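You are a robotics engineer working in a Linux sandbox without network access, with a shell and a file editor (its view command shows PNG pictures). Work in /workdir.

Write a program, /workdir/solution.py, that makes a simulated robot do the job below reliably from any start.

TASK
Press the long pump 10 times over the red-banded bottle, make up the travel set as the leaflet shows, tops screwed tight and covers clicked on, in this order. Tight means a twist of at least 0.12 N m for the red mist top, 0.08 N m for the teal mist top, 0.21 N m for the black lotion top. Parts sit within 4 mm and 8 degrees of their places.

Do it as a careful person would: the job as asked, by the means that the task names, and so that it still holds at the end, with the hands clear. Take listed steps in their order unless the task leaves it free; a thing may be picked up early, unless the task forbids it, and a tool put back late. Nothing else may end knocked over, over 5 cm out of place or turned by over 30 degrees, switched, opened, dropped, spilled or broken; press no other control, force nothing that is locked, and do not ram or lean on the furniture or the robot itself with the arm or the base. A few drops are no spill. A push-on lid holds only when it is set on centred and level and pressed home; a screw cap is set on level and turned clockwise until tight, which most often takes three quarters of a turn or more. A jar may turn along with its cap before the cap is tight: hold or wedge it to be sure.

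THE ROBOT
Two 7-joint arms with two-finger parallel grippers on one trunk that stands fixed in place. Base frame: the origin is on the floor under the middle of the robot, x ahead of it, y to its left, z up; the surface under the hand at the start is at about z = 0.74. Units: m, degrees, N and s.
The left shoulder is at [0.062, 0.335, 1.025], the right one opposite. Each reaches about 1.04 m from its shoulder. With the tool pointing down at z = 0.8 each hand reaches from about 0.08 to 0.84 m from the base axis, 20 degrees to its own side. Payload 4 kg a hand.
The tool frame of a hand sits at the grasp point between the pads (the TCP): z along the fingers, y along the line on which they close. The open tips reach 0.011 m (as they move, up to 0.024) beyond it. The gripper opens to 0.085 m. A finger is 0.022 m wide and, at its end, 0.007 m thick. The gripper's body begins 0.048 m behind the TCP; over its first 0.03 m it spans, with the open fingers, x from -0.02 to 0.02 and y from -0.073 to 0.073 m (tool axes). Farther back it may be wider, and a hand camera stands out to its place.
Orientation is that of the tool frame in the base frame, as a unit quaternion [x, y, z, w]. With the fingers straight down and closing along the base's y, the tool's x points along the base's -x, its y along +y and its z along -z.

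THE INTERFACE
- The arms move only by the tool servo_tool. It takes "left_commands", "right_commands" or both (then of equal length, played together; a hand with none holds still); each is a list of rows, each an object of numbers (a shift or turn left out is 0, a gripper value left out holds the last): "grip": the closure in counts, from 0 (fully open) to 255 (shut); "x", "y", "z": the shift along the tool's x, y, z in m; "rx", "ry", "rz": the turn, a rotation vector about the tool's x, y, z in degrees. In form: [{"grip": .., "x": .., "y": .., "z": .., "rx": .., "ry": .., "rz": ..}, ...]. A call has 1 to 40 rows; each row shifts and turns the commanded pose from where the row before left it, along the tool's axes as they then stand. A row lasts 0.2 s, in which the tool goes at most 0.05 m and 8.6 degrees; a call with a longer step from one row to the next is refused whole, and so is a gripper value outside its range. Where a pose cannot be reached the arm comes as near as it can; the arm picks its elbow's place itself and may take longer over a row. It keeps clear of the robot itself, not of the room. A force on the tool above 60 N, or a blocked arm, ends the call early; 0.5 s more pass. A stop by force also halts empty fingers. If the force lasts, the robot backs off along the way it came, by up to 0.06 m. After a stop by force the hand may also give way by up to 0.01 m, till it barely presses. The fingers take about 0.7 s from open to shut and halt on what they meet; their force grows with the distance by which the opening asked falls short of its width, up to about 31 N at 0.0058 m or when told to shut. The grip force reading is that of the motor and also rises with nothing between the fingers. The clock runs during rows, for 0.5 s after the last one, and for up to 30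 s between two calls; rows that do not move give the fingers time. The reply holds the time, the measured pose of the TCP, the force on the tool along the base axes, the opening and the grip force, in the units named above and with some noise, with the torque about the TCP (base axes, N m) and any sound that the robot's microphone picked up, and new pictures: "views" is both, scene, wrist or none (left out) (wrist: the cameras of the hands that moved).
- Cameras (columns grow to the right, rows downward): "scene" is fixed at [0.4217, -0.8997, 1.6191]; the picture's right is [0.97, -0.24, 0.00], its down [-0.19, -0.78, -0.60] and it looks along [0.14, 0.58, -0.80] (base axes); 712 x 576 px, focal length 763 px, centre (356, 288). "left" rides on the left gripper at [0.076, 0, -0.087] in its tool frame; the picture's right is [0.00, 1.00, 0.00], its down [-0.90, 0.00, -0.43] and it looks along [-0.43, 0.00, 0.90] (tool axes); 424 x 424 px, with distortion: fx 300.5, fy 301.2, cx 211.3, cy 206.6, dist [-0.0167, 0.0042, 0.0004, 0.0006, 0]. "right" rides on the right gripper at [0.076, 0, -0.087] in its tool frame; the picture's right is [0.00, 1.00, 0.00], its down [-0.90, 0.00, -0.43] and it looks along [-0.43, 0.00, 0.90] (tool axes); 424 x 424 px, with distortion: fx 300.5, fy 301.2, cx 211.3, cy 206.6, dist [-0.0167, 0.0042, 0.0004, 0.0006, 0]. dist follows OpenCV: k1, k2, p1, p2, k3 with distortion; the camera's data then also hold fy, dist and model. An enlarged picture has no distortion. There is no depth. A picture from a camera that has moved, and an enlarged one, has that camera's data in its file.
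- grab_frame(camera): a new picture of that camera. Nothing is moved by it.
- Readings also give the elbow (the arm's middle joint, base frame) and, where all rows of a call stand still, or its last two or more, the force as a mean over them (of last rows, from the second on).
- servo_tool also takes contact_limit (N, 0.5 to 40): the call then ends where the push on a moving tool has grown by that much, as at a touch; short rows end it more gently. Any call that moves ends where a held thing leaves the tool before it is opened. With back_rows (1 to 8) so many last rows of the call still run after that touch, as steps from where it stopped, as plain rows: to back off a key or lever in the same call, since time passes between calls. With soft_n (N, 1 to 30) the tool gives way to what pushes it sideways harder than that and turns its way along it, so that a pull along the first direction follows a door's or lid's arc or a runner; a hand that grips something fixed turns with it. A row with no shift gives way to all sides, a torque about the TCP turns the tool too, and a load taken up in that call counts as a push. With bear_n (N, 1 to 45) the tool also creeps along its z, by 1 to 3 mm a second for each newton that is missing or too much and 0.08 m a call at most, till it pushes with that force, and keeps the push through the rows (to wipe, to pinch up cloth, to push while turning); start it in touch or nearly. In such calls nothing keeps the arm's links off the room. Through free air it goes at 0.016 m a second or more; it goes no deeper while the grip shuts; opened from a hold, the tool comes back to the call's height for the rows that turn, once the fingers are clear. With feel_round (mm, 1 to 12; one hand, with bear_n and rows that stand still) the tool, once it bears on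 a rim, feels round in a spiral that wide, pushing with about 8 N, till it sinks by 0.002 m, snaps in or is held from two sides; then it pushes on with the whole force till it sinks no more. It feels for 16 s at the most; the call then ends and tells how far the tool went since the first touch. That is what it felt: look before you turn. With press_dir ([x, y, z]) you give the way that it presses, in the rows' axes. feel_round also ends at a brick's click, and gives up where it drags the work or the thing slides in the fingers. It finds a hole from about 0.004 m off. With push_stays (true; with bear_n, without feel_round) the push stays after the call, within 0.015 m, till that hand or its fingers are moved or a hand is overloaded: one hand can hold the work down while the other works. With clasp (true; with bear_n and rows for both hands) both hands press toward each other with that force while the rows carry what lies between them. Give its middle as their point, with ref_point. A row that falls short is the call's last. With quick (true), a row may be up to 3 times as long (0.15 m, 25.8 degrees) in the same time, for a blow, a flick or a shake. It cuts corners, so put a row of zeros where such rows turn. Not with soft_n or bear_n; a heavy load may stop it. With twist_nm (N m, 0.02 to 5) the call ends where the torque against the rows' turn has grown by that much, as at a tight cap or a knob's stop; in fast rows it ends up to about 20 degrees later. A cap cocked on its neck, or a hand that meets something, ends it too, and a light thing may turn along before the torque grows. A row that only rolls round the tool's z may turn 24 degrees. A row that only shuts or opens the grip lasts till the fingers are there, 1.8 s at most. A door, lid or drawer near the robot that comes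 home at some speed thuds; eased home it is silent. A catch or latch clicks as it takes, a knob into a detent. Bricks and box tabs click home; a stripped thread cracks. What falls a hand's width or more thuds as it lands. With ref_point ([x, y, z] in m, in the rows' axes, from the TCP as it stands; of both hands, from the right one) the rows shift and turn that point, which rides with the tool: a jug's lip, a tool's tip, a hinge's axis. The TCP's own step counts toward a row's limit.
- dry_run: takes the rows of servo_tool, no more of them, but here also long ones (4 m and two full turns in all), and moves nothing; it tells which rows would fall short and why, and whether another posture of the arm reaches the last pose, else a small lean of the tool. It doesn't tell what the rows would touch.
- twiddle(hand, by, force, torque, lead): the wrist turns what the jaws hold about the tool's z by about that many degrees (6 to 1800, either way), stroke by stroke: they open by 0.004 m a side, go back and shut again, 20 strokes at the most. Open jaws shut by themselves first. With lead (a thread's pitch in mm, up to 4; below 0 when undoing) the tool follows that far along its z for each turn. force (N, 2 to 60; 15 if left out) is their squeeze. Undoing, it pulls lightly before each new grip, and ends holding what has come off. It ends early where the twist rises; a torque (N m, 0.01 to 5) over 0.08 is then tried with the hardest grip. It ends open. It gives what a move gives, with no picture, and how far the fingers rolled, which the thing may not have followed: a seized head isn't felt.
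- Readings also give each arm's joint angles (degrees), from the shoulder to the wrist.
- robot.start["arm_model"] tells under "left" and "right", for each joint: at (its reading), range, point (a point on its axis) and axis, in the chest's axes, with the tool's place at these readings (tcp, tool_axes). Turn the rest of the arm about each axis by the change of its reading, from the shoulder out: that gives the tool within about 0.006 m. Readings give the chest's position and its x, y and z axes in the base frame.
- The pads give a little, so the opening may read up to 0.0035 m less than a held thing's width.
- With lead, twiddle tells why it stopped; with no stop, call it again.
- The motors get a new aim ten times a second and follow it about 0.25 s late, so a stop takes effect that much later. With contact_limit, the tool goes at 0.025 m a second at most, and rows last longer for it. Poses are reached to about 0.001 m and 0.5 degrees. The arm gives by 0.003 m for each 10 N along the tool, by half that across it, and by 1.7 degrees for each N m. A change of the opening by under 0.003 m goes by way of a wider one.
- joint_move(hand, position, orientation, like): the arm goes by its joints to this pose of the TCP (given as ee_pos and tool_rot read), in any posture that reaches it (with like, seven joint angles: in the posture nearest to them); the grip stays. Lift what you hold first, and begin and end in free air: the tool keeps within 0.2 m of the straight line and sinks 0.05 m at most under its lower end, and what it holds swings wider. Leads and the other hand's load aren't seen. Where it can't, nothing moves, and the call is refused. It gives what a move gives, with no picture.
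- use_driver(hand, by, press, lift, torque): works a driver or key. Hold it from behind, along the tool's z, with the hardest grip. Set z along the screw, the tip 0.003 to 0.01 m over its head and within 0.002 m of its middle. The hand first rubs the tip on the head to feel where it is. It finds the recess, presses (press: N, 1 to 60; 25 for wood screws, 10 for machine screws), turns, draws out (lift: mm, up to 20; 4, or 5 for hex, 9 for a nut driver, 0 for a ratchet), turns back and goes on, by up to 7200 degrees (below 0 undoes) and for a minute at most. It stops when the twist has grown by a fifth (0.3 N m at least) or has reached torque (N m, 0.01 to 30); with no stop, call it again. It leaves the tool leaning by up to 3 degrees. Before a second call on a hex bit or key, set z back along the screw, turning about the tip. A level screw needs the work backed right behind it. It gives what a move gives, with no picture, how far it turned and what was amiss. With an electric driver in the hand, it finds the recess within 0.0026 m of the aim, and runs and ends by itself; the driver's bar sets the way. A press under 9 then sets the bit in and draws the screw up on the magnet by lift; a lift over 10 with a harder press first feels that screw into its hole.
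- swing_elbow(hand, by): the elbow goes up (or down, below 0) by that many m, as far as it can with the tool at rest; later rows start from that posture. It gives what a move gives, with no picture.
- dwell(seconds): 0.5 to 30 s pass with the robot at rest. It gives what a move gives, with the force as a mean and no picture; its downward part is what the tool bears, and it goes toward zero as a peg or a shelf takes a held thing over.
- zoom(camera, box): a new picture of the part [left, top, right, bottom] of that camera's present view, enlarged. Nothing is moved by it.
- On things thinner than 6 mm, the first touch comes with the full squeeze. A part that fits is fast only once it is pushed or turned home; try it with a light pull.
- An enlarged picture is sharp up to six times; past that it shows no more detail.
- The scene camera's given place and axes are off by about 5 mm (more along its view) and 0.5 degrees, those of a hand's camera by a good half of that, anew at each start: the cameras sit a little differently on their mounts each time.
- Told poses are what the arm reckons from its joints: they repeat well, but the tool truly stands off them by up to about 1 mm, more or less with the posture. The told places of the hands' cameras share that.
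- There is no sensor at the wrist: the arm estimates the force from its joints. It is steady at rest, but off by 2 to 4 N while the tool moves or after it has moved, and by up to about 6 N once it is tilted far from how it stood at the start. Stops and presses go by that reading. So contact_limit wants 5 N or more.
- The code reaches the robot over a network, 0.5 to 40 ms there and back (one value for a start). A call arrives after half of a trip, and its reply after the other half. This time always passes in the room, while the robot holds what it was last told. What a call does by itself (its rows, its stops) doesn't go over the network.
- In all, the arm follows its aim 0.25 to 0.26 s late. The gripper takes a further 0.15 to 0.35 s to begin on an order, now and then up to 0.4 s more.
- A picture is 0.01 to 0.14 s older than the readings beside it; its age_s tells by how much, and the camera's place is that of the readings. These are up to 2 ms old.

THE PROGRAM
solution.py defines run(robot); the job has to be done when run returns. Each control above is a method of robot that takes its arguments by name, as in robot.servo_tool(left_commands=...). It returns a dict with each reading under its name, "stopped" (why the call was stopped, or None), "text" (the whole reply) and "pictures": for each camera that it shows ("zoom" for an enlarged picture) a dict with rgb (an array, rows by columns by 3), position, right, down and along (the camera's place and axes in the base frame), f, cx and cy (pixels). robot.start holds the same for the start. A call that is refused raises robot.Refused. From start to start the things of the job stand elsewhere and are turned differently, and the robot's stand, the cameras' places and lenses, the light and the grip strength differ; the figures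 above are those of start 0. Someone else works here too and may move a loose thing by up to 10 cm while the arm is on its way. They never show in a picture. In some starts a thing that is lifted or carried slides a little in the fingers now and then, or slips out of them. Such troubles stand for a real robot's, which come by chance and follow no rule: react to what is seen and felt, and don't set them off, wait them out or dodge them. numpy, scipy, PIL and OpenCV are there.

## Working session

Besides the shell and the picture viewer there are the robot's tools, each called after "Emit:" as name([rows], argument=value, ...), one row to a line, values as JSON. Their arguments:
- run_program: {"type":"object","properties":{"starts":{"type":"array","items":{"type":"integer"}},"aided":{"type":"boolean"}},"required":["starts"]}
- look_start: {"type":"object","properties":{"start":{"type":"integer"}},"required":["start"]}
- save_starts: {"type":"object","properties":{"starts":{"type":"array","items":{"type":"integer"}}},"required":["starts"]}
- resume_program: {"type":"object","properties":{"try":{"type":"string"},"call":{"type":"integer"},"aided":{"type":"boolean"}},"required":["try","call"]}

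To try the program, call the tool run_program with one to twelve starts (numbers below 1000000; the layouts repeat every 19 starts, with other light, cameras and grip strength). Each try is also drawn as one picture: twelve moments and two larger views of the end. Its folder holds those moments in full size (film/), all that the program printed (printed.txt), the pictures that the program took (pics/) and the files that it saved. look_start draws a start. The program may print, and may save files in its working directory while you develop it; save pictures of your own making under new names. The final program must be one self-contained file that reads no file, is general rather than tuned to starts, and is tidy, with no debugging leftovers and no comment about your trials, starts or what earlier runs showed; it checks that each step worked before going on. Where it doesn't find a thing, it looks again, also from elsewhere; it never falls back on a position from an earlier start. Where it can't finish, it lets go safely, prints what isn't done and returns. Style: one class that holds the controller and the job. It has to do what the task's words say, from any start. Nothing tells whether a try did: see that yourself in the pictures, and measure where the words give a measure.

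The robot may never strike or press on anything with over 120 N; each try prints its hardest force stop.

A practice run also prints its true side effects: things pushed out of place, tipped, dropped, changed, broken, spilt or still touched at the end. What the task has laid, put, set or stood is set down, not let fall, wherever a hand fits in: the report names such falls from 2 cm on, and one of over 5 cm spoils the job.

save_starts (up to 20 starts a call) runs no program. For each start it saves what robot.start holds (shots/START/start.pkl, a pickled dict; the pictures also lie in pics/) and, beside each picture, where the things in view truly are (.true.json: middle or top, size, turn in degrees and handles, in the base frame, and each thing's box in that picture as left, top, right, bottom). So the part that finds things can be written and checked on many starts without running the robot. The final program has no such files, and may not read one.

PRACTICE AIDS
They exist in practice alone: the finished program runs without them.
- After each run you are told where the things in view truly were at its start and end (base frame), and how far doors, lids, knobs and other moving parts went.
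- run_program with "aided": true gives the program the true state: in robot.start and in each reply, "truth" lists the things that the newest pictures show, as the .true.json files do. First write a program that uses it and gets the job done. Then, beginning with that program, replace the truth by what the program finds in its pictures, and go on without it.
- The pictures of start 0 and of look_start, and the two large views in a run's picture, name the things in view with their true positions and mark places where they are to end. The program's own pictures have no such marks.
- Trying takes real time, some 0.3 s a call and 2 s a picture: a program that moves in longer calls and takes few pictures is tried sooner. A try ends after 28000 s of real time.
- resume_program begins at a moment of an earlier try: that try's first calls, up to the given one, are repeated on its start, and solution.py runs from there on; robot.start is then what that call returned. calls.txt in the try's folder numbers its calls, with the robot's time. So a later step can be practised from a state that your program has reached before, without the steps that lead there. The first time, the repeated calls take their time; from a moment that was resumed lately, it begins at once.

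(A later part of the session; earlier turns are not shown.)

```bash
cd /workdir && ls -la && wc -l src/* && cat dev/drop5.py && diff <(cat src_034/*.py) <(cat src/*.py) | head -400
```

```text
total 448
drwxr-xr-x  16 agent agent  4096 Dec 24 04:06 .
drwxr-xr-x  22 root  root   4096 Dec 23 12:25 ..
drwxr-xr-x   2 agent agent  4096 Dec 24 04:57 __pycache__
-rwxr-xr-x   1 agent agent   268 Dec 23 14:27 build.sh
-rw-r--r--   1 agent agent   679 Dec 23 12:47 camu.py
drwxr-xr-x   2 agent agent  4096 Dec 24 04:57 dev
-rw-r--r--   1 agent agent   400 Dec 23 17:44 ed.py
-rwxr-xr-x   1 agent agent   265 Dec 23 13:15 last.sh
-rwxr-xr-x   1 agent agent   449 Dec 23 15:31 lg.sh
-rwxr-xr-x   1 agent agent    47 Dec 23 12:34 mk.sh
-rw-r--r--   1 agent agent   684 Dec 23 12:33 mont.py
drwxr-xr-x   3 agent agent  4096 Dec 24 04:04 off
drwxr-xr-x   2 agent agent  4096 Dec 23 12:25 pics
-rwxr-xr-x   1 agent agent   526 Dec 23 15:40 rs.sh
drwxr-xr-x 164 agent agent  4096 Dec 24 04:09 runs
drwxr-xr-x  21 agent agent  4096 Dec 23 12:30 shots
-rw-r--r--   1 agent agent 75077 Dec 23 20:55 sol_026.py
-rw-r--r--   1 agent agent 84679 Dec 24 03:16 sol_033.py
-rw-r--r--   1 agent agent 85530 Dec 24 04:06 sol_034.py
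-rw-r--r--   1 agent agent 99657 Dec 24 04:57 solution.py
drwxr-xr-x   2 agent agent  4096 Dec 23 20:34 src
drwxr-xr-x   2 agent agent  4096 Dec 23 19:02 src_021
drwxr-xr-x   2 agent agent  4096 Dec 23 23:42 src_027
drwxr-xr-x   2 agent agent  4096 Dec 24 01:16 src_030
drwxr-xr-x   2 agent agent  4096 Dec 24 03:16 src_033
drwxr-xr-x   2 agent agent  4096 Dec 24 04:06 src_034
-rw-r--r--   1 agent agent  1033 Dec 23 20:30 st.py
drwxr-xr-x   3 agent agent  4096 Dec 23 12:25 start0
-rw-r--r--   1 agent agent   962 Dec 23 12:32 tt.py
drwxr-xr-x   2 agent agent  4096 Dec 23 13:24 v
  296 src/a_head.py
  261 src/b_move.py
  402 src/c_see.py
  655 src/d_job.py
 1614 total
class Dev5(Dev):
    def find_lying(s,name,views,centre,half):
        p,f=super().find_lying(name,views,centre,half); T=s.robot.T.get(NAMES[name],{})
        c=p[:3]+{'top':-0.026,'jar':0.0215,'cover':0.014}[kind_of(name)]*pointing(p[3],p[4])
        log('    lying',len(views),'fit %.2f'%f,p,'err',((c-T.get('centre',0))*1000).round(1),'tilt',T.get('tilt',0),'age',s.robot.n-s.robot.seen.get(T.get('name'),0)); return p,f
    def unwind(s):
        log('    unwind'); super().unwind()
    def tell_ends(s,name):
        y=s.things[name]['yaw']; super().tell_ends(name); log('    ENDS flipped',y!=s.things[name]['yaw'])
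    def lay_down(s):
        log('    LAY DOWN',s.held['part'],s.held['pitch'],s.held['tries']); super().lay_down()
    def take(s,name,pose,part=None):
        log('    TAKE',name,part,pose); super().take(name,pose,part)
def begin(robot):
    job=Dev5(Proxy(robot,0)); job.robot.job=job; return job
def run(robot):
    job=begin(robot)
    red=job.robot.T['red-banded bottle']['centre']
    if any(np.linalg.norm(np.subtract(red[:2],p))<0.003 for p in FULL):
        try: job.work()
        finally: job.save()
        return
    job.title='survey'; job.survey(); rng=np.random.default_rng(SEED+int(abs(robot.start['right_ee_pos'][0])*1e4))
    for name in ['jar','red cover','teal cover']:
        try:
            job.title='drop '+name; log('==',job.title)
            home=job.open_ground(name)
            if not job.persist('first fetch',lambda:job.fetch(name,home)): break
            p0=job.things[name]['place']; aim=np.array([0.5,-0.38])+rng.uniform(-.08,.08,2)
            d=(aim-p0)/np.linalg.norm(aim-p0); far=rng.uniform(0.0,0.15); yaw=job.pose()[3]
            P=np.vstack([job.carrying(p0+far*d,job.table+h,yaw+np.array([0,20,-20.])) for h in (0.06,0.09,0.12)])
            lean=-55*np.sign(P[0,4]+1); Q=P.copy(); P[:,4]+=lean; Q[:,4]-=0.7*lean
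            job.travel(np.vstack([P[:6],Q[:3],P[6:7]]))
            rows=job.rows('right',[shifted(job.pose(),0.04*d)],0.008,8); rows[0]['grip']=job.counts(open_gap(name))
            job.servo('right',rows); job.servo('right',[{}]*12); job.look(); log('DROP',name,'far %.2f'%far,job.err(name))
            try: job.fingers(0)
            except RuntimeError as e: log(e)
            job.title='recover '+name; log('==',job.title)
            ok=job.persist(job.title,lambda:job.fetch(name,job.open_ground(name)))
            log('RECOVERED',name,ok,job.err(name))
            if job.held:
                job.title='back '+name; job.persist(job.title,lambda:job.held and job.put_aside()); job.look(); log('BACK',job.err(name))
        except Exception: log(traceback.format_exc()); job.held=None; job.come_clear()
        job.save()
    print('done')
SEED=1
FULL=[(0.555,-0.488),(0.666,-0.559)]
40c40,41
< BOTTLE_TALL = 0.091
---
> BOTTLE_TALL, COVER_TALL = 0.091, 0.028
> NECK_SLIDE = 0.031                      # how far a bottle has slid once the fingers shut on its neck
55,59c56,65
<          'caddy': (0.068, 0.008, 0.012, 0.007), 'tube': (0.003, 0.005, 0.006, 0.002)}
< # The ways in which a fallen top may rest, flat or propped up: the height of its foot, and its slope.
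< RESTS = ((0.0115, 0), (0.025, 18), (0.039, 30), (0.056, 48), (0.07, 70))
< # Where it may then be gripped, in order of choice: the part, and how far from the foot.
< HANDLES = (('top', 0.0075), ('tube', -0.028), ('tube', -0.042), ('tube', -0.056))
---
>          'caddy': (0.068, 0.008, 0.012, 0.007), 'tube': (0.003, 0.005, 0.006, 0.002),
>          'neck': (0.021, 0.013, 0.016, 0.078), 'ends': (0.043, 0.008, 0.008, 0.002)}
> # The ways in which a fallen thing may rest, flat or propped up: the height of its foot, and its slope.
> RESTS = {'top': [(0.0115, 0), (0.025, 18), (0.039, 30), (0.056, 48), (0.07, 70)],
>          'cover': [(0.0092, 0)], 'jar': [(0.021, 0)]}
> # Where it may then be gripped, in order of choice: the part, how far from the foot, and the turn from its axis.
> HANDLES = {'top': [('top', 0.0075, 0), ('tube', -0.028, 0), ('tube', -0.042, 0), ('tube', -0.056, 0)],
>            'cover': [('cover', 0.019, 0)], 'jar': [('jar', 0.026, 0), ('ends', 0.0215, 90)]}
> # How far each kind of thing can slide down in the fingers and still be held.
> SLIDES = {'bottle': 0.042, 'top': 0.038, 'cover': 0.018, 'jar': 0.016}
64c70,71
<         'lying red top': 0.4, 'lying teal top': 0.4, 'lying black top': 0.3}
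---
>         'lying red top': 0.4, 'lying teal top': 0.4, 'lying black top': 0.3,
>         'lying red cover': 0.6, 'lying teal cover': 0.6, 'lying jar': 0.42}
69c76
<          'cover': [(0, 0, 0, 0.0095, 0, 0.028)], 'jar': [(0, 0, 0, 0.021, 0, 0.043)],
---
>          'cover': [(0, 0, 0, 0.0095, 0, COVER_TALL)], 'jar': [(0, 0, 0, 0.021, 0, 0.043)],
105a113,114
>         'lying jar': flanks('grey', 0.021, 0.003, 0.028, 6) + arc('grey', 0.021, 0, -60, 60, 5, (0, 1), alone=False)
>         + arc('grey', 0.021, 0.043, -25, 25, 3, (0, -1), alone=False),
130c139,142
<         shapes[tint + ' cover'] = arc(tint, 0.0087, 0.028, -171, 171, 20)
---
>         shapes[tint + ' cover'] = arc(tint, 0.0087, COVER_TALL, -171, 171, 20)
>         shapes[f'lying {tint} cover'] = (flanks(tint, 0.008, 0.002, 0.026, 7)
>                                          + arc(tint, 0.009, 0, -30, 30, 2, (0, 1), alone=False)
>                                          + arc(tint, 0.009, COVER_TALL, -30, 30, 2, (0, -1), alone=False))
342a355,356
>         if self.held['part'] == 'bottle' and self.gap() < GRIPS['neck'][0] + 0.003:
>             self.held.update(part='neck', foot=self.held['foot'] + rotation.inv().apply([0, 0, -NECK_SLIDE]))
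685c699
<         """The likeliest pose of a top on its side, as (x, y, z of its foot, azimuth, slope), and its fit."""
---
>         """The likeliest pose of a thing on its side, as (x, y, z of its foot, azimuth, slope), and its fit."""
690c704
<         places = grid(centre, half, 0.005).reshape(-1, 2)
---
>         places, rests = grid(centre, half, 0.005).reshape(-1, 2), RESTS[kind_of(name)]
692c706,707
<                   for yaw in range(0, 360, 20) for height, slope in RESTS]
---
>                   for yaw in range(0, 360, 20) for height, slope in rests]
>         spread = [0.002, 0.002, 0.002, 6, 6] if len(rests) > 1 else [0.002, 0.002, 0, 6, 0]
697c712
<             poses += scale * random.normal(0, [0.002, 0.002, 0.002, 6, 6], poses.shape)
---
>             poses += scale * random.normal(0, spread, poses.shape)
836,837c851,852
<         """The same for a top that has fallen on its side."""
<         if kind_of(name) != 'top':
---
>         """The same for a thing that has fallen on its side."""
>         if kind_of(name) not in RESTS:
1009,1010c1024,1025
<     def lying_grips(self, name, part, along):
<         """The poses to grip a fallen top in, first those that lean over its head so that it can be stood up."""
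---
>     def lying_grips(self, name, part, along, turn):
>         """The poses to grip a fallen thing in, first those that lean over its head so that it can be stood up."""
1013c1028
<         base = max(middle[2] - RESTS[0][0], self.table) + 0.001
---
>         base = max(middle[2] - 0.0085, self.table + 0.003) - GRIPS[part][3]
1015c1030
<         for yaw, pitch in itertools.product(wrap(thing['yaw']) + 180 * np.arange(-1, 4), range(-55, 45, 5)):
---
>         for yaw, pitch in itertools.product(wrap(thing['yaw'] + turn) + 180 * np.arange(-1, 4), range(-55, 45, 5)):
1017c1032
<             if part == 'top' and abs(upright) < 91:
---
>             if part == kind_of(name) and abs(upright) < 91:
1023a1039,1053
>     def tell_ends(self, name):
>         """See which end of a fallen cover is its foot: the shut end mirrors the table, the open one keeps its tint."""
>         cover = self.things[name]
>         outward = azimuth(cover['place'] - SHOULDER['right'][:2])
>         views = self.outlook(name, [((cover['yaw'] - outward - 20) % 180 + 20, 20)])
>         if not views:
>             raise RuntimeError(f'the ends of the {name} do not show')
>         axis = COVER_TALL * pointing(cover['yaw'], 0)
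>         ends = np.r_[cover['place'], cover['base']] + np.outer([0, 1], axis)
>         near = np.linalg.norm(ends - views[0]['place'], axis=1).argmin()
>         spots = np.array([ends[near], ends.mean(0)])[:, None] + np.c_[np.zeros((5, 2)), np.linspace(-0.004, 0.004, 5)]
>         end, side = (sample(views[0]['image'], project(views[0], spots)) @ TINTS[name.split()[0]][0]).mean(1)
>         if (end < 0.45 * side) == (near == 0):
>             cover.update(place=ends[1, :2], yaw=cover['yaw'] + 180)
> 
1025c1055
<         """Pick up a fallen top, by its tube if there is no room for the fingers at its collar."""
---
>         """Pick up a fallen thing, by another part if there is no room for the fingers where it is best held."""
1027c1057
<         if not (views and self.spot(name, views, self.things[name]['place'], 0.01)):
---
>         if not (views and self.spot(name, views, self.things[name]['place'], 0.03)):
1029,1030c1059,1062
<         for part, along in HANDLES:
<             poses = self.lying_grips(name, part, along)
---
>         if kind_of(name) == 'cover':
>             self.tell_ends(name)
>         for part, along, turn in HANDLES[kind_of(name)]:
>             poses = self.lying_grips(name, part, along, turn)
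1073c1105
<         thing, slides = self.things[name], np.arange(-0.002, 0.026, 0.0005)
---
>         thing, slides = self.things[name], np.arange(-0.002, SLIDES[kind_of(name)], 0.0005)
1104c1136
<         if not -0.004 < self.lower(goal['place'], goal['base']) < 0.022:
---
>         if not -0.004 < self.lower(goal['place'], goal['base']) < goal['lift'] + 0.007:
1122c1154
<         return {'place': place, 'base': self.table, 'yaw': thing['yaw'], 'lift': 0.015, 'aside': True}
---
>         return {'place': place, 'base': self.table, 'yaw': thing['yaw'], 'lift': 0.04, 'aside': True}
1125,1126c1157,1158
<         """Lay the held top on the table, where there is room for a better grip."""
<         height, _, pitch = self.held['grip'][2:]
---
>         """Lay the held thing on the table as it lay, where there is room for a better grip."""
>         name, (height, _, pitch) = self.held['name'], self.held['grip'][2:]
1131,1132c1163,1164
<         costs = self.hazard(poses, np.vstack([hand_balls(0.04), self.load_balls()])) + self.grip_costs('top', later)
<         self.travel(best_first(poses, costs))
---
>         costs = self.hazard(poses, np.vstack([hand_balls(open_gap(name)), self.load_balls()]))
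>         self.travel(best_first(poses, costs + self.grip_costs(name, later)))
1134c1166
<         self.dropped.add(self.held['name'])
---
>         self.dropped.add(name)
1138,1139c1170,1171
<         """Put the held thing where it can wait; a top that doesn't go into the rack is laid down."""
<         name = self.held['name']
---
>         """Put the held thing where it can wait; a top or a fallen thing that cannot be stood there is laid down."""
>         name, kind = self.held['name'], kind_of(self.held['name'])
1141,1144c1173
<         if kind_of(name) != 'top':
<             self.set_down(goal, wrap(self.pose()[3]) + 360 * np.arange(2) if name == 'caddy' else YAWS)
<             return
<         yaws = self.goal_yaws(goal, YAWS)
---
>         yaws = wrap(self.pose()[3]) + 360 * np.arange(2) if name == 'caddy' else YAWS
1146c1175,1176
<         if self.held['part'] == 'tube' or abs(self.held['pitch']) > 91 or not len(yaws) or self.held['tries'] > 2:
---
>         awkward = self.held['part'] != kind or abs(self.held['pitch']) > 91 or not len(self.goal_yaws(goal, yaws))
>         if (kind == 'top' or name in self.dropped) and (awkward or self.held['tries'] > 2):
1148,1152c1178,1184
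<             return
<         self.travel(self.carrying(goal['place'], goal['base'] + goal['lift'], yaws))
<         self.insert(goal, self.ground(name) + TUBE_LONG)
<         self.things[name].update(place=goal['place'], base=self.ground(name))
<         self.release()
---
>         elif kind == 'top':
>             self.travel(self.carrying(goal['place'], goal['base'] + goal['lift'], self.goal_yaws(goal, yaws)))
>             self.insert(goal, self.ground(name) + TUBE_LONG)
>             self.things[name].update(place=goal['place'], base=self.ground(name))
>             self.release()
>         else:
>             self.set_down(goal, yaws)
```

```bash
cd /workdir && sed -n 1,330p src/d_job.py
```

```text
    # ---------------------------------------------------------------- handling

    def grip_costs(self, name, poses, lift=0.03, part=None):
        """The hazard of getting the fingers to these grips and away again."""
        balls = hand_balls(open_gap(part or name))
        ways = [shifted(poses, back=back) for back in (0, 0.025, 0.05, 0.075)] + [shifted(poses, up=lift)]
        return sum(self.hazard(way, balls, [name]) for way in ways)

    def grips(self, name, goal, yaws):
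        """The poses to grip a thing in, the best first, given its goal and the hand's yaws there."""
        thing = self.things[name]
        turns = YAWS
        if name in ('caddy', 'black top'):
            turns = thing['yaw'] + (180 if name == 'caddy' else 360) * np.arange(-3, 4)
        poses, costs = [], []
        for pitch in PITCHES:
            here = gripping(name, thing['place'], thing['base'], turns, pitch)
            there = gripping(name, goal['place'], goal['base'], yaws, pitch)
            change = yaws - turns[:, None]
            onward = self.grip_costs(name, there, goal['lift']) + np.abs(change) * (1 + abs(pitch) / 10) / 600
            midway = gripping(name, (thing['place'] + goal['place']) / 2, self.table + 0.15, YAWS, pitch)
            strained = partial(np.interp, xp=YAWS, fp=np.cumsum(self.strain(midway) > 0.8))
            onward += 3 * np.abs(strained(yaws) - strained(turns)[:, None])
            if name == 'caddy':
                onward[np.abs(wrap(change - goal['yaw'] + thing['yaw'])) > 20] = np.inf
            poses.append(here)
            costs.append(self.grip_costs(name, here, LIFTS[kind_of(name)]) + onward.min(1) + abs(pitch) / 30)
        return best_first(np.vstack(poses), np.concatenate(costs))

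    def fetch(self, name, goal, yaws=YAWS):
        """Pick a thing up, with a grip that also suits the place where it is to go."""
        if name in self.dropped:
            self.retrieve(name)
        if self.held:
            return
        poses = self.grips(name, goal, yaws)
        if not len(poses) and not goal.get('aside'):
            self.fetch(name, self.open_ground(name))
            self.put_aside()
            poses = self.grips(name, goal, yaws)
        yaw, pitch = poses[self.travel(shifted(poses, back=0.075), gap=open_gap(name)), 3:]
        self.confirm(name, [self.look()])
        thing = self.things[name]
        pose = gripping(name, thing['place'], thing['base'], yaw, pitch)
        self.travel(shifted(pose, back=0.06), gap=open_gap(name))
        self.take(name, pose)
        if name != 'caddy':
            self.held['seen'] = self.load_offset(self.look())
        self.glide([shifted(pose, up=LIFTS[kind_of(name)])], step=0.015)

    def retrieve(self, name):
        """Find a thing that has slipped out of the fingers, and stand it up if it lies on its side."""
        for _ in range(4):
            if self.held:
                self.put_aside()
            self.search(name)
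            if not self.lies(name):
                if name == 'black top':
                    self.see_lotion_spout()
                self.dropped.remove(name)
                return
            self.gather(name)
        raise RuntimeError(f'the {name} could not be stood up')

    def lying_grips(self, name, part, along, turn):
        """The poses to grip a fallen thing in, first those that lean over its head so that it can be stood up."""
        thing, goal = self.things[name], self.open_ground(name)
        middle = np.r_[thing['place'], thing['base']] + along * pointing(thing['yaw'], thing['slope'])
        base = max(middle[2] - 0.0085, self.table + 0.003) - GRIPS[part][3]
        poses, costs = [], []
        for yaw, pitch in itertools.product(wrap(thing['yaw'] + turn) + 180 * np.arange(-1, 4), range(-55, 45, 5)):
            upright, onward = pitch + righting(thing, yaw), np.inf
            if part == kind_of(name) and abs(upright) < 91:
                there = gripping(name, goal['place'], goal['base'], YAWS, upright)
                onward = np.min(self.grip_costs(name, there, goal['lift']) + np.abs(YAWS - yaw) / 300)
            poses.append(gripping(part, middle, base, yaw, pitch))
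            costs.append(min(onward + abs(upright) / 60, 60 + abs(pitch) / 20))
        return best_first(poses, costs + self.grip_costs(name, np.array(poses), part=part))

    def tell_ends(self, name):
        """See which end of a fallen cover is its foot: the shut end mirrors the table, the open one keeps its tint."""
        cover = self.things[name]
        outward = azimuth(cover['place'] - SHOULDER['right'][:2])
        views = self.outlook(name, [((cover['yaw'] - outward - 20) % 180 + 20, 20)])
        if not views:
            raise RuntimeError(f'the ends of the {name} do not show')
        axis = COVER_TALL * pointing(cover['yaw'], 0)
        ends = np.r_[cover['place'], cover['base']] + np.outer([0, 1], axis)
        near = np.linalg.norm(ends - views[0]['place'], axis=1).argmin()
        spots = np.array([ends[near], ends.mean(0)])[:, None] + np.c_[np.zeros((5, 2)), np.linspace(-0.004, 0.004, 5)]
        end, side = (sample(views[0]['image'], project(views[0], spots)) @ TINTS[name.split()[0]][0]).mean(1)
        if (end < 0.45 * side) == (near == 0):
            cover.update(place=ends[1, :2], yaw=cover['yaw'] + 180)

    def gather(self, name):
        """Pick up a fallen thing, by another part if there is no room for the fingers where it is best held."""
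        views = self.outlook(name, ((40, 25), (110, 10), (190, -25)))
        if not (views and self.spot(name, views, self.things[name]['place'], 0.03)):
            raise RuntimeError(f'the {name} does not show from nearby')
        if kind_of(name) == 'cover':
            self.tell_ends(name)
        for part, along, turn in HANDLES[kind_of(name)]:
            poses = self.lying_grips(name, part, along, turn)
            with contextlib.suppress(RuntimeError):
                pose = poses[self.travel(shifted(poses, back=0.05), gap=open_gap(part))]
                self.take(name, pose, part)
                break
        else:
            raise RuntimeError(f'the fingers do not get at the {name}')
        self.glide([shifted(pose, up=0.03)], step=0.01)

    def take(self, name, pose, part=None):
        """Go in to a grip from just behind it, and shut the fingers on the thing."""
        part = part or kind_of(name)
        thing, width, start = self.things[name], GRIPS[part][0], self.pose()
        if self.move([pose], step=0.005, contact_limit=7):
            self.glide([start])
            raise RuntimeError(f'the fingers met something on their way to the {name}')
        self.settle(pose)
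        self.fingers(0)
        if not width - 0.005 < self.gap() < width + 0.003:
            self.fingers(open_gap(part))
            self.glide([start])
            raise RuntimeError(f'the fingers missed the {name}')
        place, rotation = self.frame()
        foot = rotation.inv().apply(np.r_[thing['place'], thing['base']] - place) * [1, 0, 1]
        self.held = {'name': name, 'part': part, 'grip': pose, 'foot': foot, 'seen': np.zeros(3), 'tries': 0,
                     'turn': thing['yaw'] - pose[3], 'pitch': pose[4] + righting(thing, pose[3])}

    def carrying(self, place, base, yaw):
        """The poses that have the held thing upright with its foot at a place."""
        poses = np.stack(np.broadcast_arrays(*place, base, yaw, self.held['pitch']), -1)
        poses[..., :3] -= attitude(poses).apply(self.held['foot'])
        return poses

    def load_offset(self, view):
        """How far from its reckoned place the held thing's outline shows, in the tool's frame."""
        name = self.held['name']
        thing = self.things[name]
        place, fit = self.sharpen([view], self.shapes[name], thing['place'], thing['base'])
        return self.frame()[1].inv().apply(np.r_[place - thing['place'], 0]) * (fit > SURE['mark'])

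    def inspect_load(self, view):
        """See how far the held thing has slid down in the fingers since they shut on it."""
        name, rotation = self.held['name'], self.frame()[1]
        thing, slides = self.things[name], np.arange(-0.002, SLIDES[kind_of(name)], 0.0005)
        places = grid(thing['place'] + rotation.apply(self.held['seen'])[:2], 0.0003, 0.0003)
        fits = np.array([[self.agreement([view], self.shapes[name], places, thing['base'] - slide, play, tinted).max()
                          for play, tinted in ((0.0015, True), (0.0005, False))] for slide in slides])
        best = fits.sum(1).argmax()
        if fits[best, 0] > SURE['mark'] and slides[best] > 0.0027:
            self.held['foot'] = self.held['foot'] + rotation.inv().apply([0, 0, -slides[best]])
            self.track_load()

    def lower(self, place, base, force=6):
        """Lower the held thing until it is borne; gives how far its foot then is over the base."""
        self.move([self.carrying(place, base - 0.005, self.pose()[3])], step=0.004, contact_limit=force)
        return self.things[self.held['name']]['base'] - base

    def release(self, back=0.07):
        name, self.held = self.held['name'], None
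        self.note_set()
        self.fingers(open_gap(name))
        self.glide([shifted(self.pose(), back=back)], step=0.02)

    def goal_yaws(self, goal, yaws):
        """The hand's yaws at which the held thing can go to its goal, the best first."""
        name = self.held['name']
        costs = self.grip_costs(name, self.carrying(goal['place'], goal['base'], yaws), goal['lift'])
        return best_first(yaws, costs + np.abs(yaws - self.pose()[3]) / 600)

    def set_down(self, goal, yaws=YAWS):
        """Stand the held thing on the table."""
        name = self.held['name']
        poses = self.carrying(goal['place'], goal['base'] + goal['lift'], self.goal_yaws(goal, yaws))
        self.settle(poses[self.travel(poses)], point=self.held['foot'])
        if not -0.004 < self.lower(goal['place'], goal['base']) < goal['lift'] + 0.007:
            self.glide([shifted(self.pose(), up=0.015)])
            raise RuntimeError(f'the {name} did not come down on the table')
        self.things[name]['base'] = goal['base']
        self.release()

    def open_ground(self, name):
        """A goal at which a thing can wait: a top's slot in the rack, else a roomy spot on the table."""
        if kind_of(name) == 'top':
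            return {'place': self.slots[name], 'base': self.ground(name) + 0.007, 'lift': LIFTS['top'], 'aside': True}
        thing = self.things[name]
        places = grid(WORK_MIDDLE - [0.06, 0], (0.2, 0.3), 0.02).reshape(-1, 2)
        skin = places[:, None] + np.unique(skin_of(name, thing['yaw'])[:, :2], axis=0)
        points = np.dstack([skin, np.full(skin.shape[:2], self.table + 0.06)]).reshape(-1, 3)
        room = np.min([self.footing(other, skin) for other in self.things if other != name], (0, 2))
        room = np.minimum(room, self.distances(points, self.things, 'right').reshape(len(places), -1).min(1))
        room = np.minimum(room, skin[..., 0].min(1) - self.table_edge)
        place = places[np.argmax(room - 0.05 * np.linalg.norm(places - thing['place'], axis=1))]
        return {'place': place, 'base': self.table, 'yaw': thing['yaw'], 'lift': 0.04, 'aside': True}

    def lay_down(self):
        """Lay the held thing on the table as it lay, where there is room for a better grip."""
        name, (height, _, pitch) = self.held['name'], self.held['grip'][2:]
        places = grid((self.table_edge + 0.3, WORK_MIDDLE[1]), (0.2, 0.28), 0.04).reshape(-1, 2)
        poses = np.array([[*place, height + 0.015, yaw, pitch] for place in places for yaw in YAWS[::2]])
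        feet = poses[:, :3] + attitude(poses).apply(self.held['foot'])
        later = gripping('top', feet, self.table + 0.002, (poses[:, 3] + self.held['turn']) % 360, -50)
        costs = self.hazard(poses, np.vstack([hand_balls(open_gap(name)), self.load_balls()]))
        self.travel(best_first(poses, costs + self.grip_costs(name, later)))
        self.move([shifted(self.pose(), up=-0.024)], step=0.004, contact_limit=6)
        self.dropped.add(name)
        self.release()

    def put_aside(self):
        """Put the held thing where it can wait; a top or a fallen thing that cannot be stood there is laid down."""
        name, kind = self.held['name'], kind_of(self.held['name'])
        goal = self.open_ground(name)
        yaws = wrap(self.pose()[3]) + 360 * np.arange(2) if name == 'caddy' else YAWS
        self.held['tries'] += 1
        awkward = self.held['part'] != kind or abs(self.held['pitch']) > 91 or not len(self.goal_yaws(goal, yaws))
        if (kind == 'top' or name in self.dropped) and (awkward or self.held['tries'] > 2):
            self.lay_down()
        elif kind == 'top':
            self.travel(self.carrying(goal['place'], goal['base'] + goal['lift'], self.goal_yaws(goal, yaws)))
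            self.insert(goal, self.ground(name) + TUBE_LONG)
            self.things[name].update(place=goal['place'], base=self.ground(name))
            self.release()
        else:
            self.set_down(goal, yaws)

    def sight(self, slot, goal, yaws=YAWS):
        """Bring the held thing over one of the caddy's holes, see both in one picture, and correct the goal."""
        shape, base = self.marks_of(slot)[0]
        mark = np.r_[goal['place'], base + shape[:, 1].mean()]
        load, poses, costs = self.load_balls(), [], []
        for rank, yaw in enumerate(self.goal_yaws(goal, yaws)[:3]):
            for ahead, aside in itertools.product((0.015, 0, -0.03, -0.06), (0, -0.025, 0.025, -0.045, 0.045)):
                place = goal['place'] + ahead * heading(yaw) + aside * heading(yaw + 90)
                poses.append(self.carrying(place, goal['base'] + goal['lift'], yaw))
                ray = attitude(poses[-1]).inv().apply(mark - poses[-1][:3]) - CAMERA
                ray /= np.linalg.norm(ray)
                clear = np.linalg.norm(np.cross(load[:, :3] - CAMERA, ray), axis=1).min()
                costs.append(10 * rank + (np.arccos(ray @ CAMERA_AXIS) / 0.35) ** 4
                             + 3 * max(1 - clear / 0.014, 0) + 20 * np.hypot(ahead, aside))
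        self.travel(best_first(poses, costs + self.hazard(poses, np.vstack([hand_balls(self.gap()), load]))))
        view = self.look()
        self.inspect_load(view)
        place, fit = self.candidates([view], shape, base, goal['place'], 0.01)[0]
        if fit < SURE['mark']:
            self.confirm('caddy', [], 0.002)
            self.travel(self.carrying(goal['place'], goal['base'] + goal['lift'], self.goal_yaws(goal, yaws)))
        else:
            self.things['caddy']['place'] = self.things['caddy']['place'] + place - goal['place']
            self.note_set()
        goal['place'] = self.hole(slot)

    def line_up(self, goal, height):
        """Bring the held thing down over its goal until its foot is at a height."""
        name, yaw = self.held['name'], self.pose()[3]
        above = max(self.things[name]['base'], goal['base'] + goal['lift'])
        self.glide([self.carrying(goal['place'], above, yaw)], step=0.02)
        pose = self.carrying(goal['place'], height, yaw)
        if self.move([pose], step=0.005, contact_limit=7):
            raise RuntimeError(f'the {name} met something on its way down')
        self.settle(pose, point=self.held['foot'])

    def feel_in(self, place, twist):
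        """Press the held thing lightly on a rim and twist it to and fro, in a spiral, until it drops in."""
        name, yaw = self.held['name'], self.pose()[3]
        rim = self.things[name]['base']
        radii = np.sqrt(np.r_[1:31, 1:71]) * 0.00033
        spiral = place + radii[:, None] * heading(360 * radii / 0.0007 + np.repeat([0, 180], [30, 70]))
        self.nudge([0, 0, -0.0025])
        for places in np.split(spiral, 10):
            height = self.things[name]['base']
            if height < rim - 0.0015:
                return
            self.move(list(self.carrying(places.T, height, yaw - twist * (1 - np.abs(np.linspace(-0.8, 1, 10))))))

    def insert(self, goal, rim, twist=5):
        """Lower the held thing past a rim to its goal, feeling for the way in where it catches."""
        name, base = self.held['name'], goal['base']
        self.line_up(goal, rim + 0.005)
        if self.lower(goal['place'], base) > (rim - base) / 2:
            self.feel_in(goal['place'], twist)
            if self.lower(self.things[name]['place'], base, 8) > (rim - base) / 2:
                raise RuntimeError(f'the {name} did not go in')

    # ---------------------------------------------------------------- the job

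    def survey(self):
        """Look over the whole table and find every thing."""
        self.glide([np.r_[LEFT_PARK, max(self.pose('left')[3], 90), 0]], 'left')
        self.get_ready('right', READY['right'])
        views = []
        for pose in SURVEY:
            self.glide([pose])
            views.append(self.look())
        views = self.calibrate(views)
        for name in THINGS:
            self.spot(name, views, WORK_MIDDLE, WORK_HALF)
        if not set(THINGS) <= set(self.things):
            for pose in SURVEY[::-1]:
                self.glide([np.add(pose, [-0.03, 0.04, 0, 25, 0])])
                views.append(self.look())
            for name in THINGS:
                if name not in self.things and not self.spot(name, views, WORK_MIDDLE, WORK_HALF):
                    raise RuntimeError(f'the {name} is not to be found')
        self.map_table(views)

    def outlet(self):
        """Look at the pump from above; gives the place under its spout."""
        views = self.outlook('pump', ((165, -30), (195, -22)))
        self.confirm('pump', views)
        pump = self.things['pump']
        pump['yaw'], fit = self.find_spout(views, pump['place'])
        if fit < SURE['spout']:
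            raise RuntimeError('the spout of the pump does not show')
        return pump['place'] + SPOUT_REACH * heading(pump['yaw'])

    def fill(self):
        """Stand the red bottle under the spout and press the pump."""
        name = 'red bottle'
        goal = {'place': self.outlet(), 'base': self.table, 'lift': 0.015}
        if self.held or np.linalg.norm(self.things[name]['place'] - goal['place']) > 0.004:
            self.fetch(name, goal)
            self.set_down(goal)
            self.confirm(name, [self.look()])
            if np.linalg.norm(self.things[name]['place'] - self.outlet()) > 0.004:
                raise RuntimeError('the red bottle is not under the spout')
        self.press()

    def press(self):
        """Press the pump's head down to its stop with the shut fingers, and let it rise, ten times."""
```

```bash
cd /workdir && sed -n 330,655p src/d_job.py
```

```text
        """Press the pump's head down to its stop with the shut fingers, and let it rise, ten times."""
        head = np.r_[self.things['pump']['place'], self.table + PUMP_TALL]
        poses = np.array([[*head, yaw, pitch] for yaw in YAWS for pitch in (-35, -25, -15, 15, 25, 35)])
        corners = np.c_[0.011 * np.sign(poses[:, 4]), np.zeros(len(poses)), np.full(len(poses), finger_tip(0))]
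        poses[:, :3] -= attitude(poses).apply(corners)
        costs = sum(self.hazard(shifted(poses, up=up), hand_balls(0), ['pump']) for up in (0.03, -PUMP_STROKE))
        poses = best_first(poses, costs + np.abs(poses[:, 4]) / 60 + np.abs(poses[:, 3] - self.pose()[3]) / 300)
        pose = poses[self.travel(shifted(poses, up=0.03), gap=0)]
        depth = 0.036
        while self.presses < PUMP_PRESSES:
            self.glide([shifted(pose, up=0.008)])
            self.nudge([0, 0, -0.008 - depth], rows=5)
            sunk = pose[2] - self.pose()[2]
            while self.presses == 0 or sunk < PUMP_STROKE - 0.002:
                self.nudge([0, 0, -0.004])
                depth, before, sunk = depth + 0.004, sunk, pose[2] - self.pose()[2]
                if sunk - before < 0.001 or depth > 0.06:
                    break
            self.nudge([0, 0, 0.008 + depth], rows=5)
            if not PUMP_STROKE - 0.004 < sunk < PUMP_STROKE + 0.006:
                self.glide([shifted(pose, up=0.03)])
                raise RuntimeError('the pump did not go down as it should')
            self.presses += 1
        self.glide([shifted(pose, up=0.03)])

    def holding(self, place, way):
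        """The left hand's poses around a bottle in the caddy."""
        place = place - 0.013 * heading(way)
        return np.stack(np.broadcast_arrays(place[..., 0], place[..., 1], self.table + 0.057, way + 180.0, -80), -1)

    def work_spot(self):
        """Where both hands best get at the caddy: its place and yaw, and the left hand's heading."""
        caddy = self.things['caddy']
        loose = [name for name in THINGS if kind_of(name) in ('bottle', 'cover', 'jar')]
        gone = ['caddy'] + [name for name in loose if kind_of(name) == 'bottle']
        best = (np.inf, None)
        for way, side in itertools.product(range(-92, -43, 8), (-90, 90)):
            yaw = way + side
            places = grid((0.47, -0.26), (0.18, 0.28), 0.02).reshape(-1, 2)
            skin = places[:, None] + np.unique(skin_of('caddy', yaw)[:, :2], axis=0)
            points = np.dstack([skin, np.full(skin.shape[:2], self.table + 0.028)])
            room = self.distances(points.reshape(-1, 3), ['caddy', 'left'], 'right').reshape(len(places), -1).min(1)
            room = np.minimum(room, skin[..., 0].min(1) - self.table_edge - 0.01)
            askew = np.abs(wrap(azimuth(places - SHOULDER['left'][:2]) - way))
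            costs = 0.03 / np.maximum(room, 1e-4) + (askew / 30) ** 2 + np.linalg.norm(places - caddy['place'], axis=1)
            costs += 5 * np.maximum(places[:, 1] + 0.2, 0)
            for name in loose:
                offset = self.things[name]['place'] - places
                apart = np.hypot(np.maximum(np.abs(offset @ heading(yaw)) - 0.075, 0), offset @ heading(way))
                near = 0.06 if kind_of(name) == 'bottle' else 0.068
                costs += np.where(apart < near, np.inf, np.maximum(1 - (apart - near) / 0.045, 0) ** 2)
            usable = np.isfinite(costs) & (room > 0.01) & (askew < 30)
            places, costs = places[usable], costs[usable]
            if not len(places):
                continue
            for tint in ('red', 'black'):
                holes = places + HOLES[tint] * heading(yaw)
                hold = self.holding(holes, way)
                for poses in (hold, shifted(hold, back=0.06), 0.6 * shifted(hold, back=0.06) + 0.4 * READY['left']):
                    costs += self.hazard(poses, hand_balls(0.042), gone + ['right'], 'left')
                for turn in STROKE:
                    costs += self.hazard(gripping('top', holes, self.table + 0.12, way + turn, 0),
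                                         hand_balls(0.035), gone + ['left'])
            costs += np.min([self.hazard(gripping('jar', places + HOLES['jar'] * heading(yaw), self.table,
                                                  (yaw + turn) % 360, pitch), hand_balls(0.058), gone + ['left'])
                             for turn, pitch in ((0, -35), (180, 35))], 0)
            if costs.min() < best[0]:
                best = costs.min(), (places[costs.argmin()], yaw, way)
        if not best[1]:
            raise RuntimeError('there is no free spot for the caddy')
        return best[1]

    def place_caddy(self):
        """Stand the caddy where the left hand can hold the bottles in it."""
        place, yaw, self.way = self.work_spot()
        goal = {'place': place, 'base': self.table, 'yaw': yaw, 'lift': 0.015}
        self.fetch('caddy', goal, yaw + 180 * np.arange(-1, 4))
        self.set_down(goal, wrap(yaw - self.held['turn']) + 360 * np.arange(2))
        self.glide([shifted(self.pose(), up=0.08)])
        self.confirm('caddy', [self.look()])

    def stow(self, name):
        """Stand a bottle or the jar in its hole."""
        slot = name.split()[0]
        goal = dict(self.seat(name), lift=0.075)
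        self.fetch(name, goal)
        self.sight(slot, goal)
        self.insert(goal, self.table + CADDY_TOP)
        if self.things[name]['base'] < goal['base'] - 0.004:
            raise RuntimeError(f'the {name} did not come down on the floor of its hole')
        self.placed.append(name)
        self.release()

    def hold_bottle(self, place):
        """Take hold of a bottle in the caddy with the left hand, square to the caddy."""
        self.way += wrap(2 * (self.things['caddy']['yaw'] + 90 - self.way)) / 2
        pose = self.holding(place, self.way)
        self.travel(shifted(pose, back=0.05), 'left', gap=LEFT_GAP)
        self.settle(shifted(pose, back=0.03), 'left')
        self.clasping = True
        if self.move([pose], 'left', step=0.005, contact_limit=7):
            raise RuntimeError('the left hand met something on its way to the bottle')
        self.settle(pose, 'left')
        self.clasp_bottle()

    def clasp_bottle(self):
        self.fingers(0, 'left')
        if not 0.026 < self.gap('left') < 0.034:
            raise RuntimeError('the left hand missed the bottle')

    def free_bottle(self):
        self.fingers(LEFT_GAP, 'left')
        self.clasping = False
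        self.glide([shifted(self.pose('left'), back=0.055)], 'left', step=0.015)

    def see_lotion_spout(self):
        """Look straight down on the lotion top and note where its spout points."""
        top = self.things['black top']
        poses = np.array([[*top['place'], top['base'] + 0.19, yaw, -10] for yaw in YAWS])
        poses[:, :3] -= attitude(poses).apply(CAMERA)
        costs = self.hazard(poses, hand_balls(self.gap())) + np.abs(YAWS - self.pose()[3]) / 200
        for skip in (0, 4):
            self.travel(best_first(poses, costs)[skip:])
            yaw, fit = self.find_lotion_spout(self.look())
            if fit > SURE['lotion spout' if 'black top' in self.placed else 'racked spout']:
                top['yaw'] = yaw
                return
        raise RuntimeError('the spout of the lotion top does not show')

    def regrip(self, name):
        """Take a top that is on its bottle from straight above, with room to turn it clockwise."""
        top, yaw = self.things[name], self.way + STROKE[0]
        if name == 'black top':
            yaw += 10 - (yaw - top['yaw']) % 180
        pose = gripping(name, top['place'], top['base'], yaw, 0)
        self.travel(shifted(pose, up=0.045), gap=open_gap(name))
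        self.take(name, pose)

    def turn(self, degrees, lead=0.0, **options):
        """Turn the held top clockwise about its bottle's axis; gives how far it went."""
        name, yaw = self.held['name'], self.pose()[3]
        axis = self.hole(name.split()[0])
        turns = np.linspace(0, degrees, int(abs(degrees) / 7.5) + 2)[1:]
        self.move(list(self.carrying(axis, self.things[name]['base'] - lead * turns / 360, yaw - turns)), **options)
        return yaw - self.pose()[3]

    def wind(self, degrees):
        """Screw the held top down, stroke by stroke, unless it binds."""
        name, last = self.held['name'], self.way + STROKE[-1]
        while degrees > 2 and not self.now['stopped']:
            if self.pose()[3] < last + 3:
                self.release(back=0.045)
                self.regrip(name)
            degrees -= self.turn(min(degrees, self.pose()[3] - last), THREAD_PITCH, twist_nm=0.5)

    def set_on(self, tint):
        """Set a top on its bottle, which the left hand holds."""
        name, bottle = tint + ' top', self.things[tint + ' bottle']
        goal = {'place': bottle['place'], 'base': bottle['base'] + TOP_SET, 'lift': TUBE_LONG + 0.022}
        yaws = np.array([self.way + STROKE[0]], float)
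        self.fetch(name, goal, yaws)
        self.sight(tint, goal, yaws)
        self.hold_bottle(goal['place'])
        self.sight(tint, goal, yaws)
        self.insert(goal, bottle['base'] + BOTTLE_TALL, twist=38)
        place, rotation = self.frame()
        self.held['foot'] = rotation.inv().apply(np.r_[goal['place'], goal['base']] - place)
        self.placed.append(name)
        self.nudge([0, 0, -0.0015])

    def is_tight(self, tint):
        """Turn a top a little while pulling it up against the left hand.

        On its thread it stays down.  Once it is tight one of the grips slips, at a twist well
        over that asked for, and the pull then makes the hands creep apart.
        """
        def apart():
            return self.frame()[0][2] - self.frame('left')[0][2]

        name = tint + ' top'
        if name == 'black top':
            self.see_lotion_spout()
        self.regrip(name)
        slack = apart()
        firm = not self.nudge([0, 0, TRIAL_PULL], rows=3) and apart() - slack < 0.002
        taut = apart()
        if firm:
            self.turn(TRIAL_TURN)
        creep = apart() - taut
        firm = firm and not self.now['stopped'] and creep < 0.0035
        if firm:
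            self.nudge([0, 0, -TRIAL_PULL], rows=3)
        elif self.gap() > GRIPS['top'][0] - 0.002:
            self.reseat(name)
        self.release(back=0.045)
        return firm and creep > 0.0008

    def reseat(self, name):
        """Let down a top that has come up, with or without its bottle, and screw it on a little."""
        self.fingers(LEFT_GAP, 'left')
        self.lower(**self.seat(name))
        self.clasp_bottle()
        self.turn(TRIAL_TURN, THREAD_PITCH)

    def screw_on(self, tint):
        """Set a top on its bottle and screw it tight."""
        if tint + ' top' in self.placed:
            self.search('caddy')
            self.hold_bottle(self.hole(tint))
        else:
            self.set_on(tint)
            self.wind(THREAD_TURN - 15)
            self.release(back=0.045)
        if not any(self.is_tight(tint) for _ in range(12)):
            raise RuntimeError(f'the {tint} top does not get tight')
        self.free_bottle()

    def aim_spout(self):
        """Turn the lotion top, with its bottle, until its spout points at the jar's hole."""
        name = 'black top'
        self.search('caddy')
        for _ in range(6):
            self.see_lotion_spout()
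            astray = wrap(self.things[name]['yaw'] - self.things['caddy']['yaw'])
            if abs(astray) < 2.5:
                return
            self.regrip(name)
            yaw = self.pose()[3] - self.way
            self.turn(yaw - np.clip(yaw - astray, STROKE[-1] - 10, STROKE[0] + 20))
            self.release(back=0.045)
        raise RuntimeError('the spout of the lotion top does not stay in line')

    def cover(self, tint):
        """Press a cover on to its top until it snaps home."""
        name = tint + ' cover'
        goal = dict(self.seat(name), lift=0.075)
        self.fetch(name, goal)
        self.sight(tint, goal)
        self.line_up(goal, goal['base'] + 0.032)
        self.heard = ''
        left = self.lower(goal['place'], goal['base'])
        if 'snap' not in self.heard and 0.003 < left < 0.014:
            self.feel_in(goal['place'], 38)
            left = self.lower(self.things[name]['place'], goal['base'], 10)
        if 'snap' in self.heard or left < 0.014:
            self.nudge([0, 0, -0.004])
            if 'snap' not in self.heard:
                self.nudge([0, 0, -0.007], rows=3)
        if 'snap' not in self.heard and self.things[name]['base'] > goal['base'] + 0.002:
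            raise RuntimeError(f'the {name} did not snap on')
        self.placed.append(name)
        self.release()

    def check_set(self):
        """See that the last thing to go into each hole's stack is there."""
        views = self.search('caddy')
        for name in ('red cover', 'teal cover', 'black top', 'jar'):
            seat = self.seat(name)
            place, fit = self.candidates(views, self.shapes[name], seat['base'], seat['place'], 0.004)[0]
            if fit < SURE['mark'] or np.linalg.norm(place - seat['place']) > 0.004:
                raise RuntimeError(f'the {name} does not show in its place')

    def left_post(self):
        """Where the left hand waits, well short of the caddy."""
        return shifted(READY['left'], (0, max(self.things['caddy']['place'][1] + 0.24 - READY['left'][1], 0)))

    def summon_left(self):
        """Bring the left hand in, with the right one out of its way."""
        self.travel([(0.5, -0.45, height, self.pose()[3], 0) for height in (1.0, 1.08)] + [READY['right']])
        self.get_ready('left', self.left_post())

    def dismiss_left(self):
        """Take the left hand well away from the work."""
        self.travel([shifted(self.left_post(), (0, far), far / 3) for far in (0.18, 0.1, 0)], 'left')

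    def recover(self, let_go):
        """After a mishap, get both hands free of the work; let_go also has the right one begin afresh."""
        if self.held and self.held['name'] in self.placed:
            self.release()
        self.come_clear()
        if self.clasping:
            self.free_bottle()
        if self.held and let_go:
            self.put_aside()
        elif let_go:
            self.unwind()

    def withdraw(self):
        """Put down what is still held and take both hands clear."""
        self.recover(bool(self.held))
        if self.way is not None and self.frame('left')[0][1] < self.left_post()[1] - 0.02:
            self.dismiss_left()
        self.travel([shifted(self.pose(), up=up) for up in (0.1, 0.05, 0)])

    def steps(self):
        return ([('looking over the table', self.survey), ('filling the red bottle', self.fill),
                 ('placing the caddy', self.place_caddy)]
                + [(f'the {tint} bottle', partial(self.stow, tint + ' bottle')) for tint in COLOURS]
                + [('bringing the left hand in', self.summon_left)]
                + [(f'the {tint} top', partial(self.screw_on, tint)) for tint in COLOURS]
                + [('taking the left hand away', self.dismiss_left), ('turning the lotion spout', self.aim_spout)]
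                + [(f'the {tint} cover', partial(self.cover, tint)) for tint in COLOURS[:2]]
                + [('the jar', partial(self.stow, 'jar')), ('checking the set', self.check_set)])

    def persist(self, title, step):
        """Do a step, trying again after a mishap; tells whether it got done."""
        for attempt in range(8):
            try:
                if attempt:
                    self.recover(attempt % 2 == 0)
                step()
                return True
            except Exception as trouble:
                print(f'{title}: {trouble}')
        return False

    def work(self):
        steps = self.steps()
        while steps and self.persist(*steps[0]):
            del steps[0]
        self.persist('taking the hands clear', self.withdraw)
        print('Not done: ' + ', '.join(title for title, _ in steps) if steps else 'The travel set is made up.')


def run(robot):
    TravelSet(robot).work()
```

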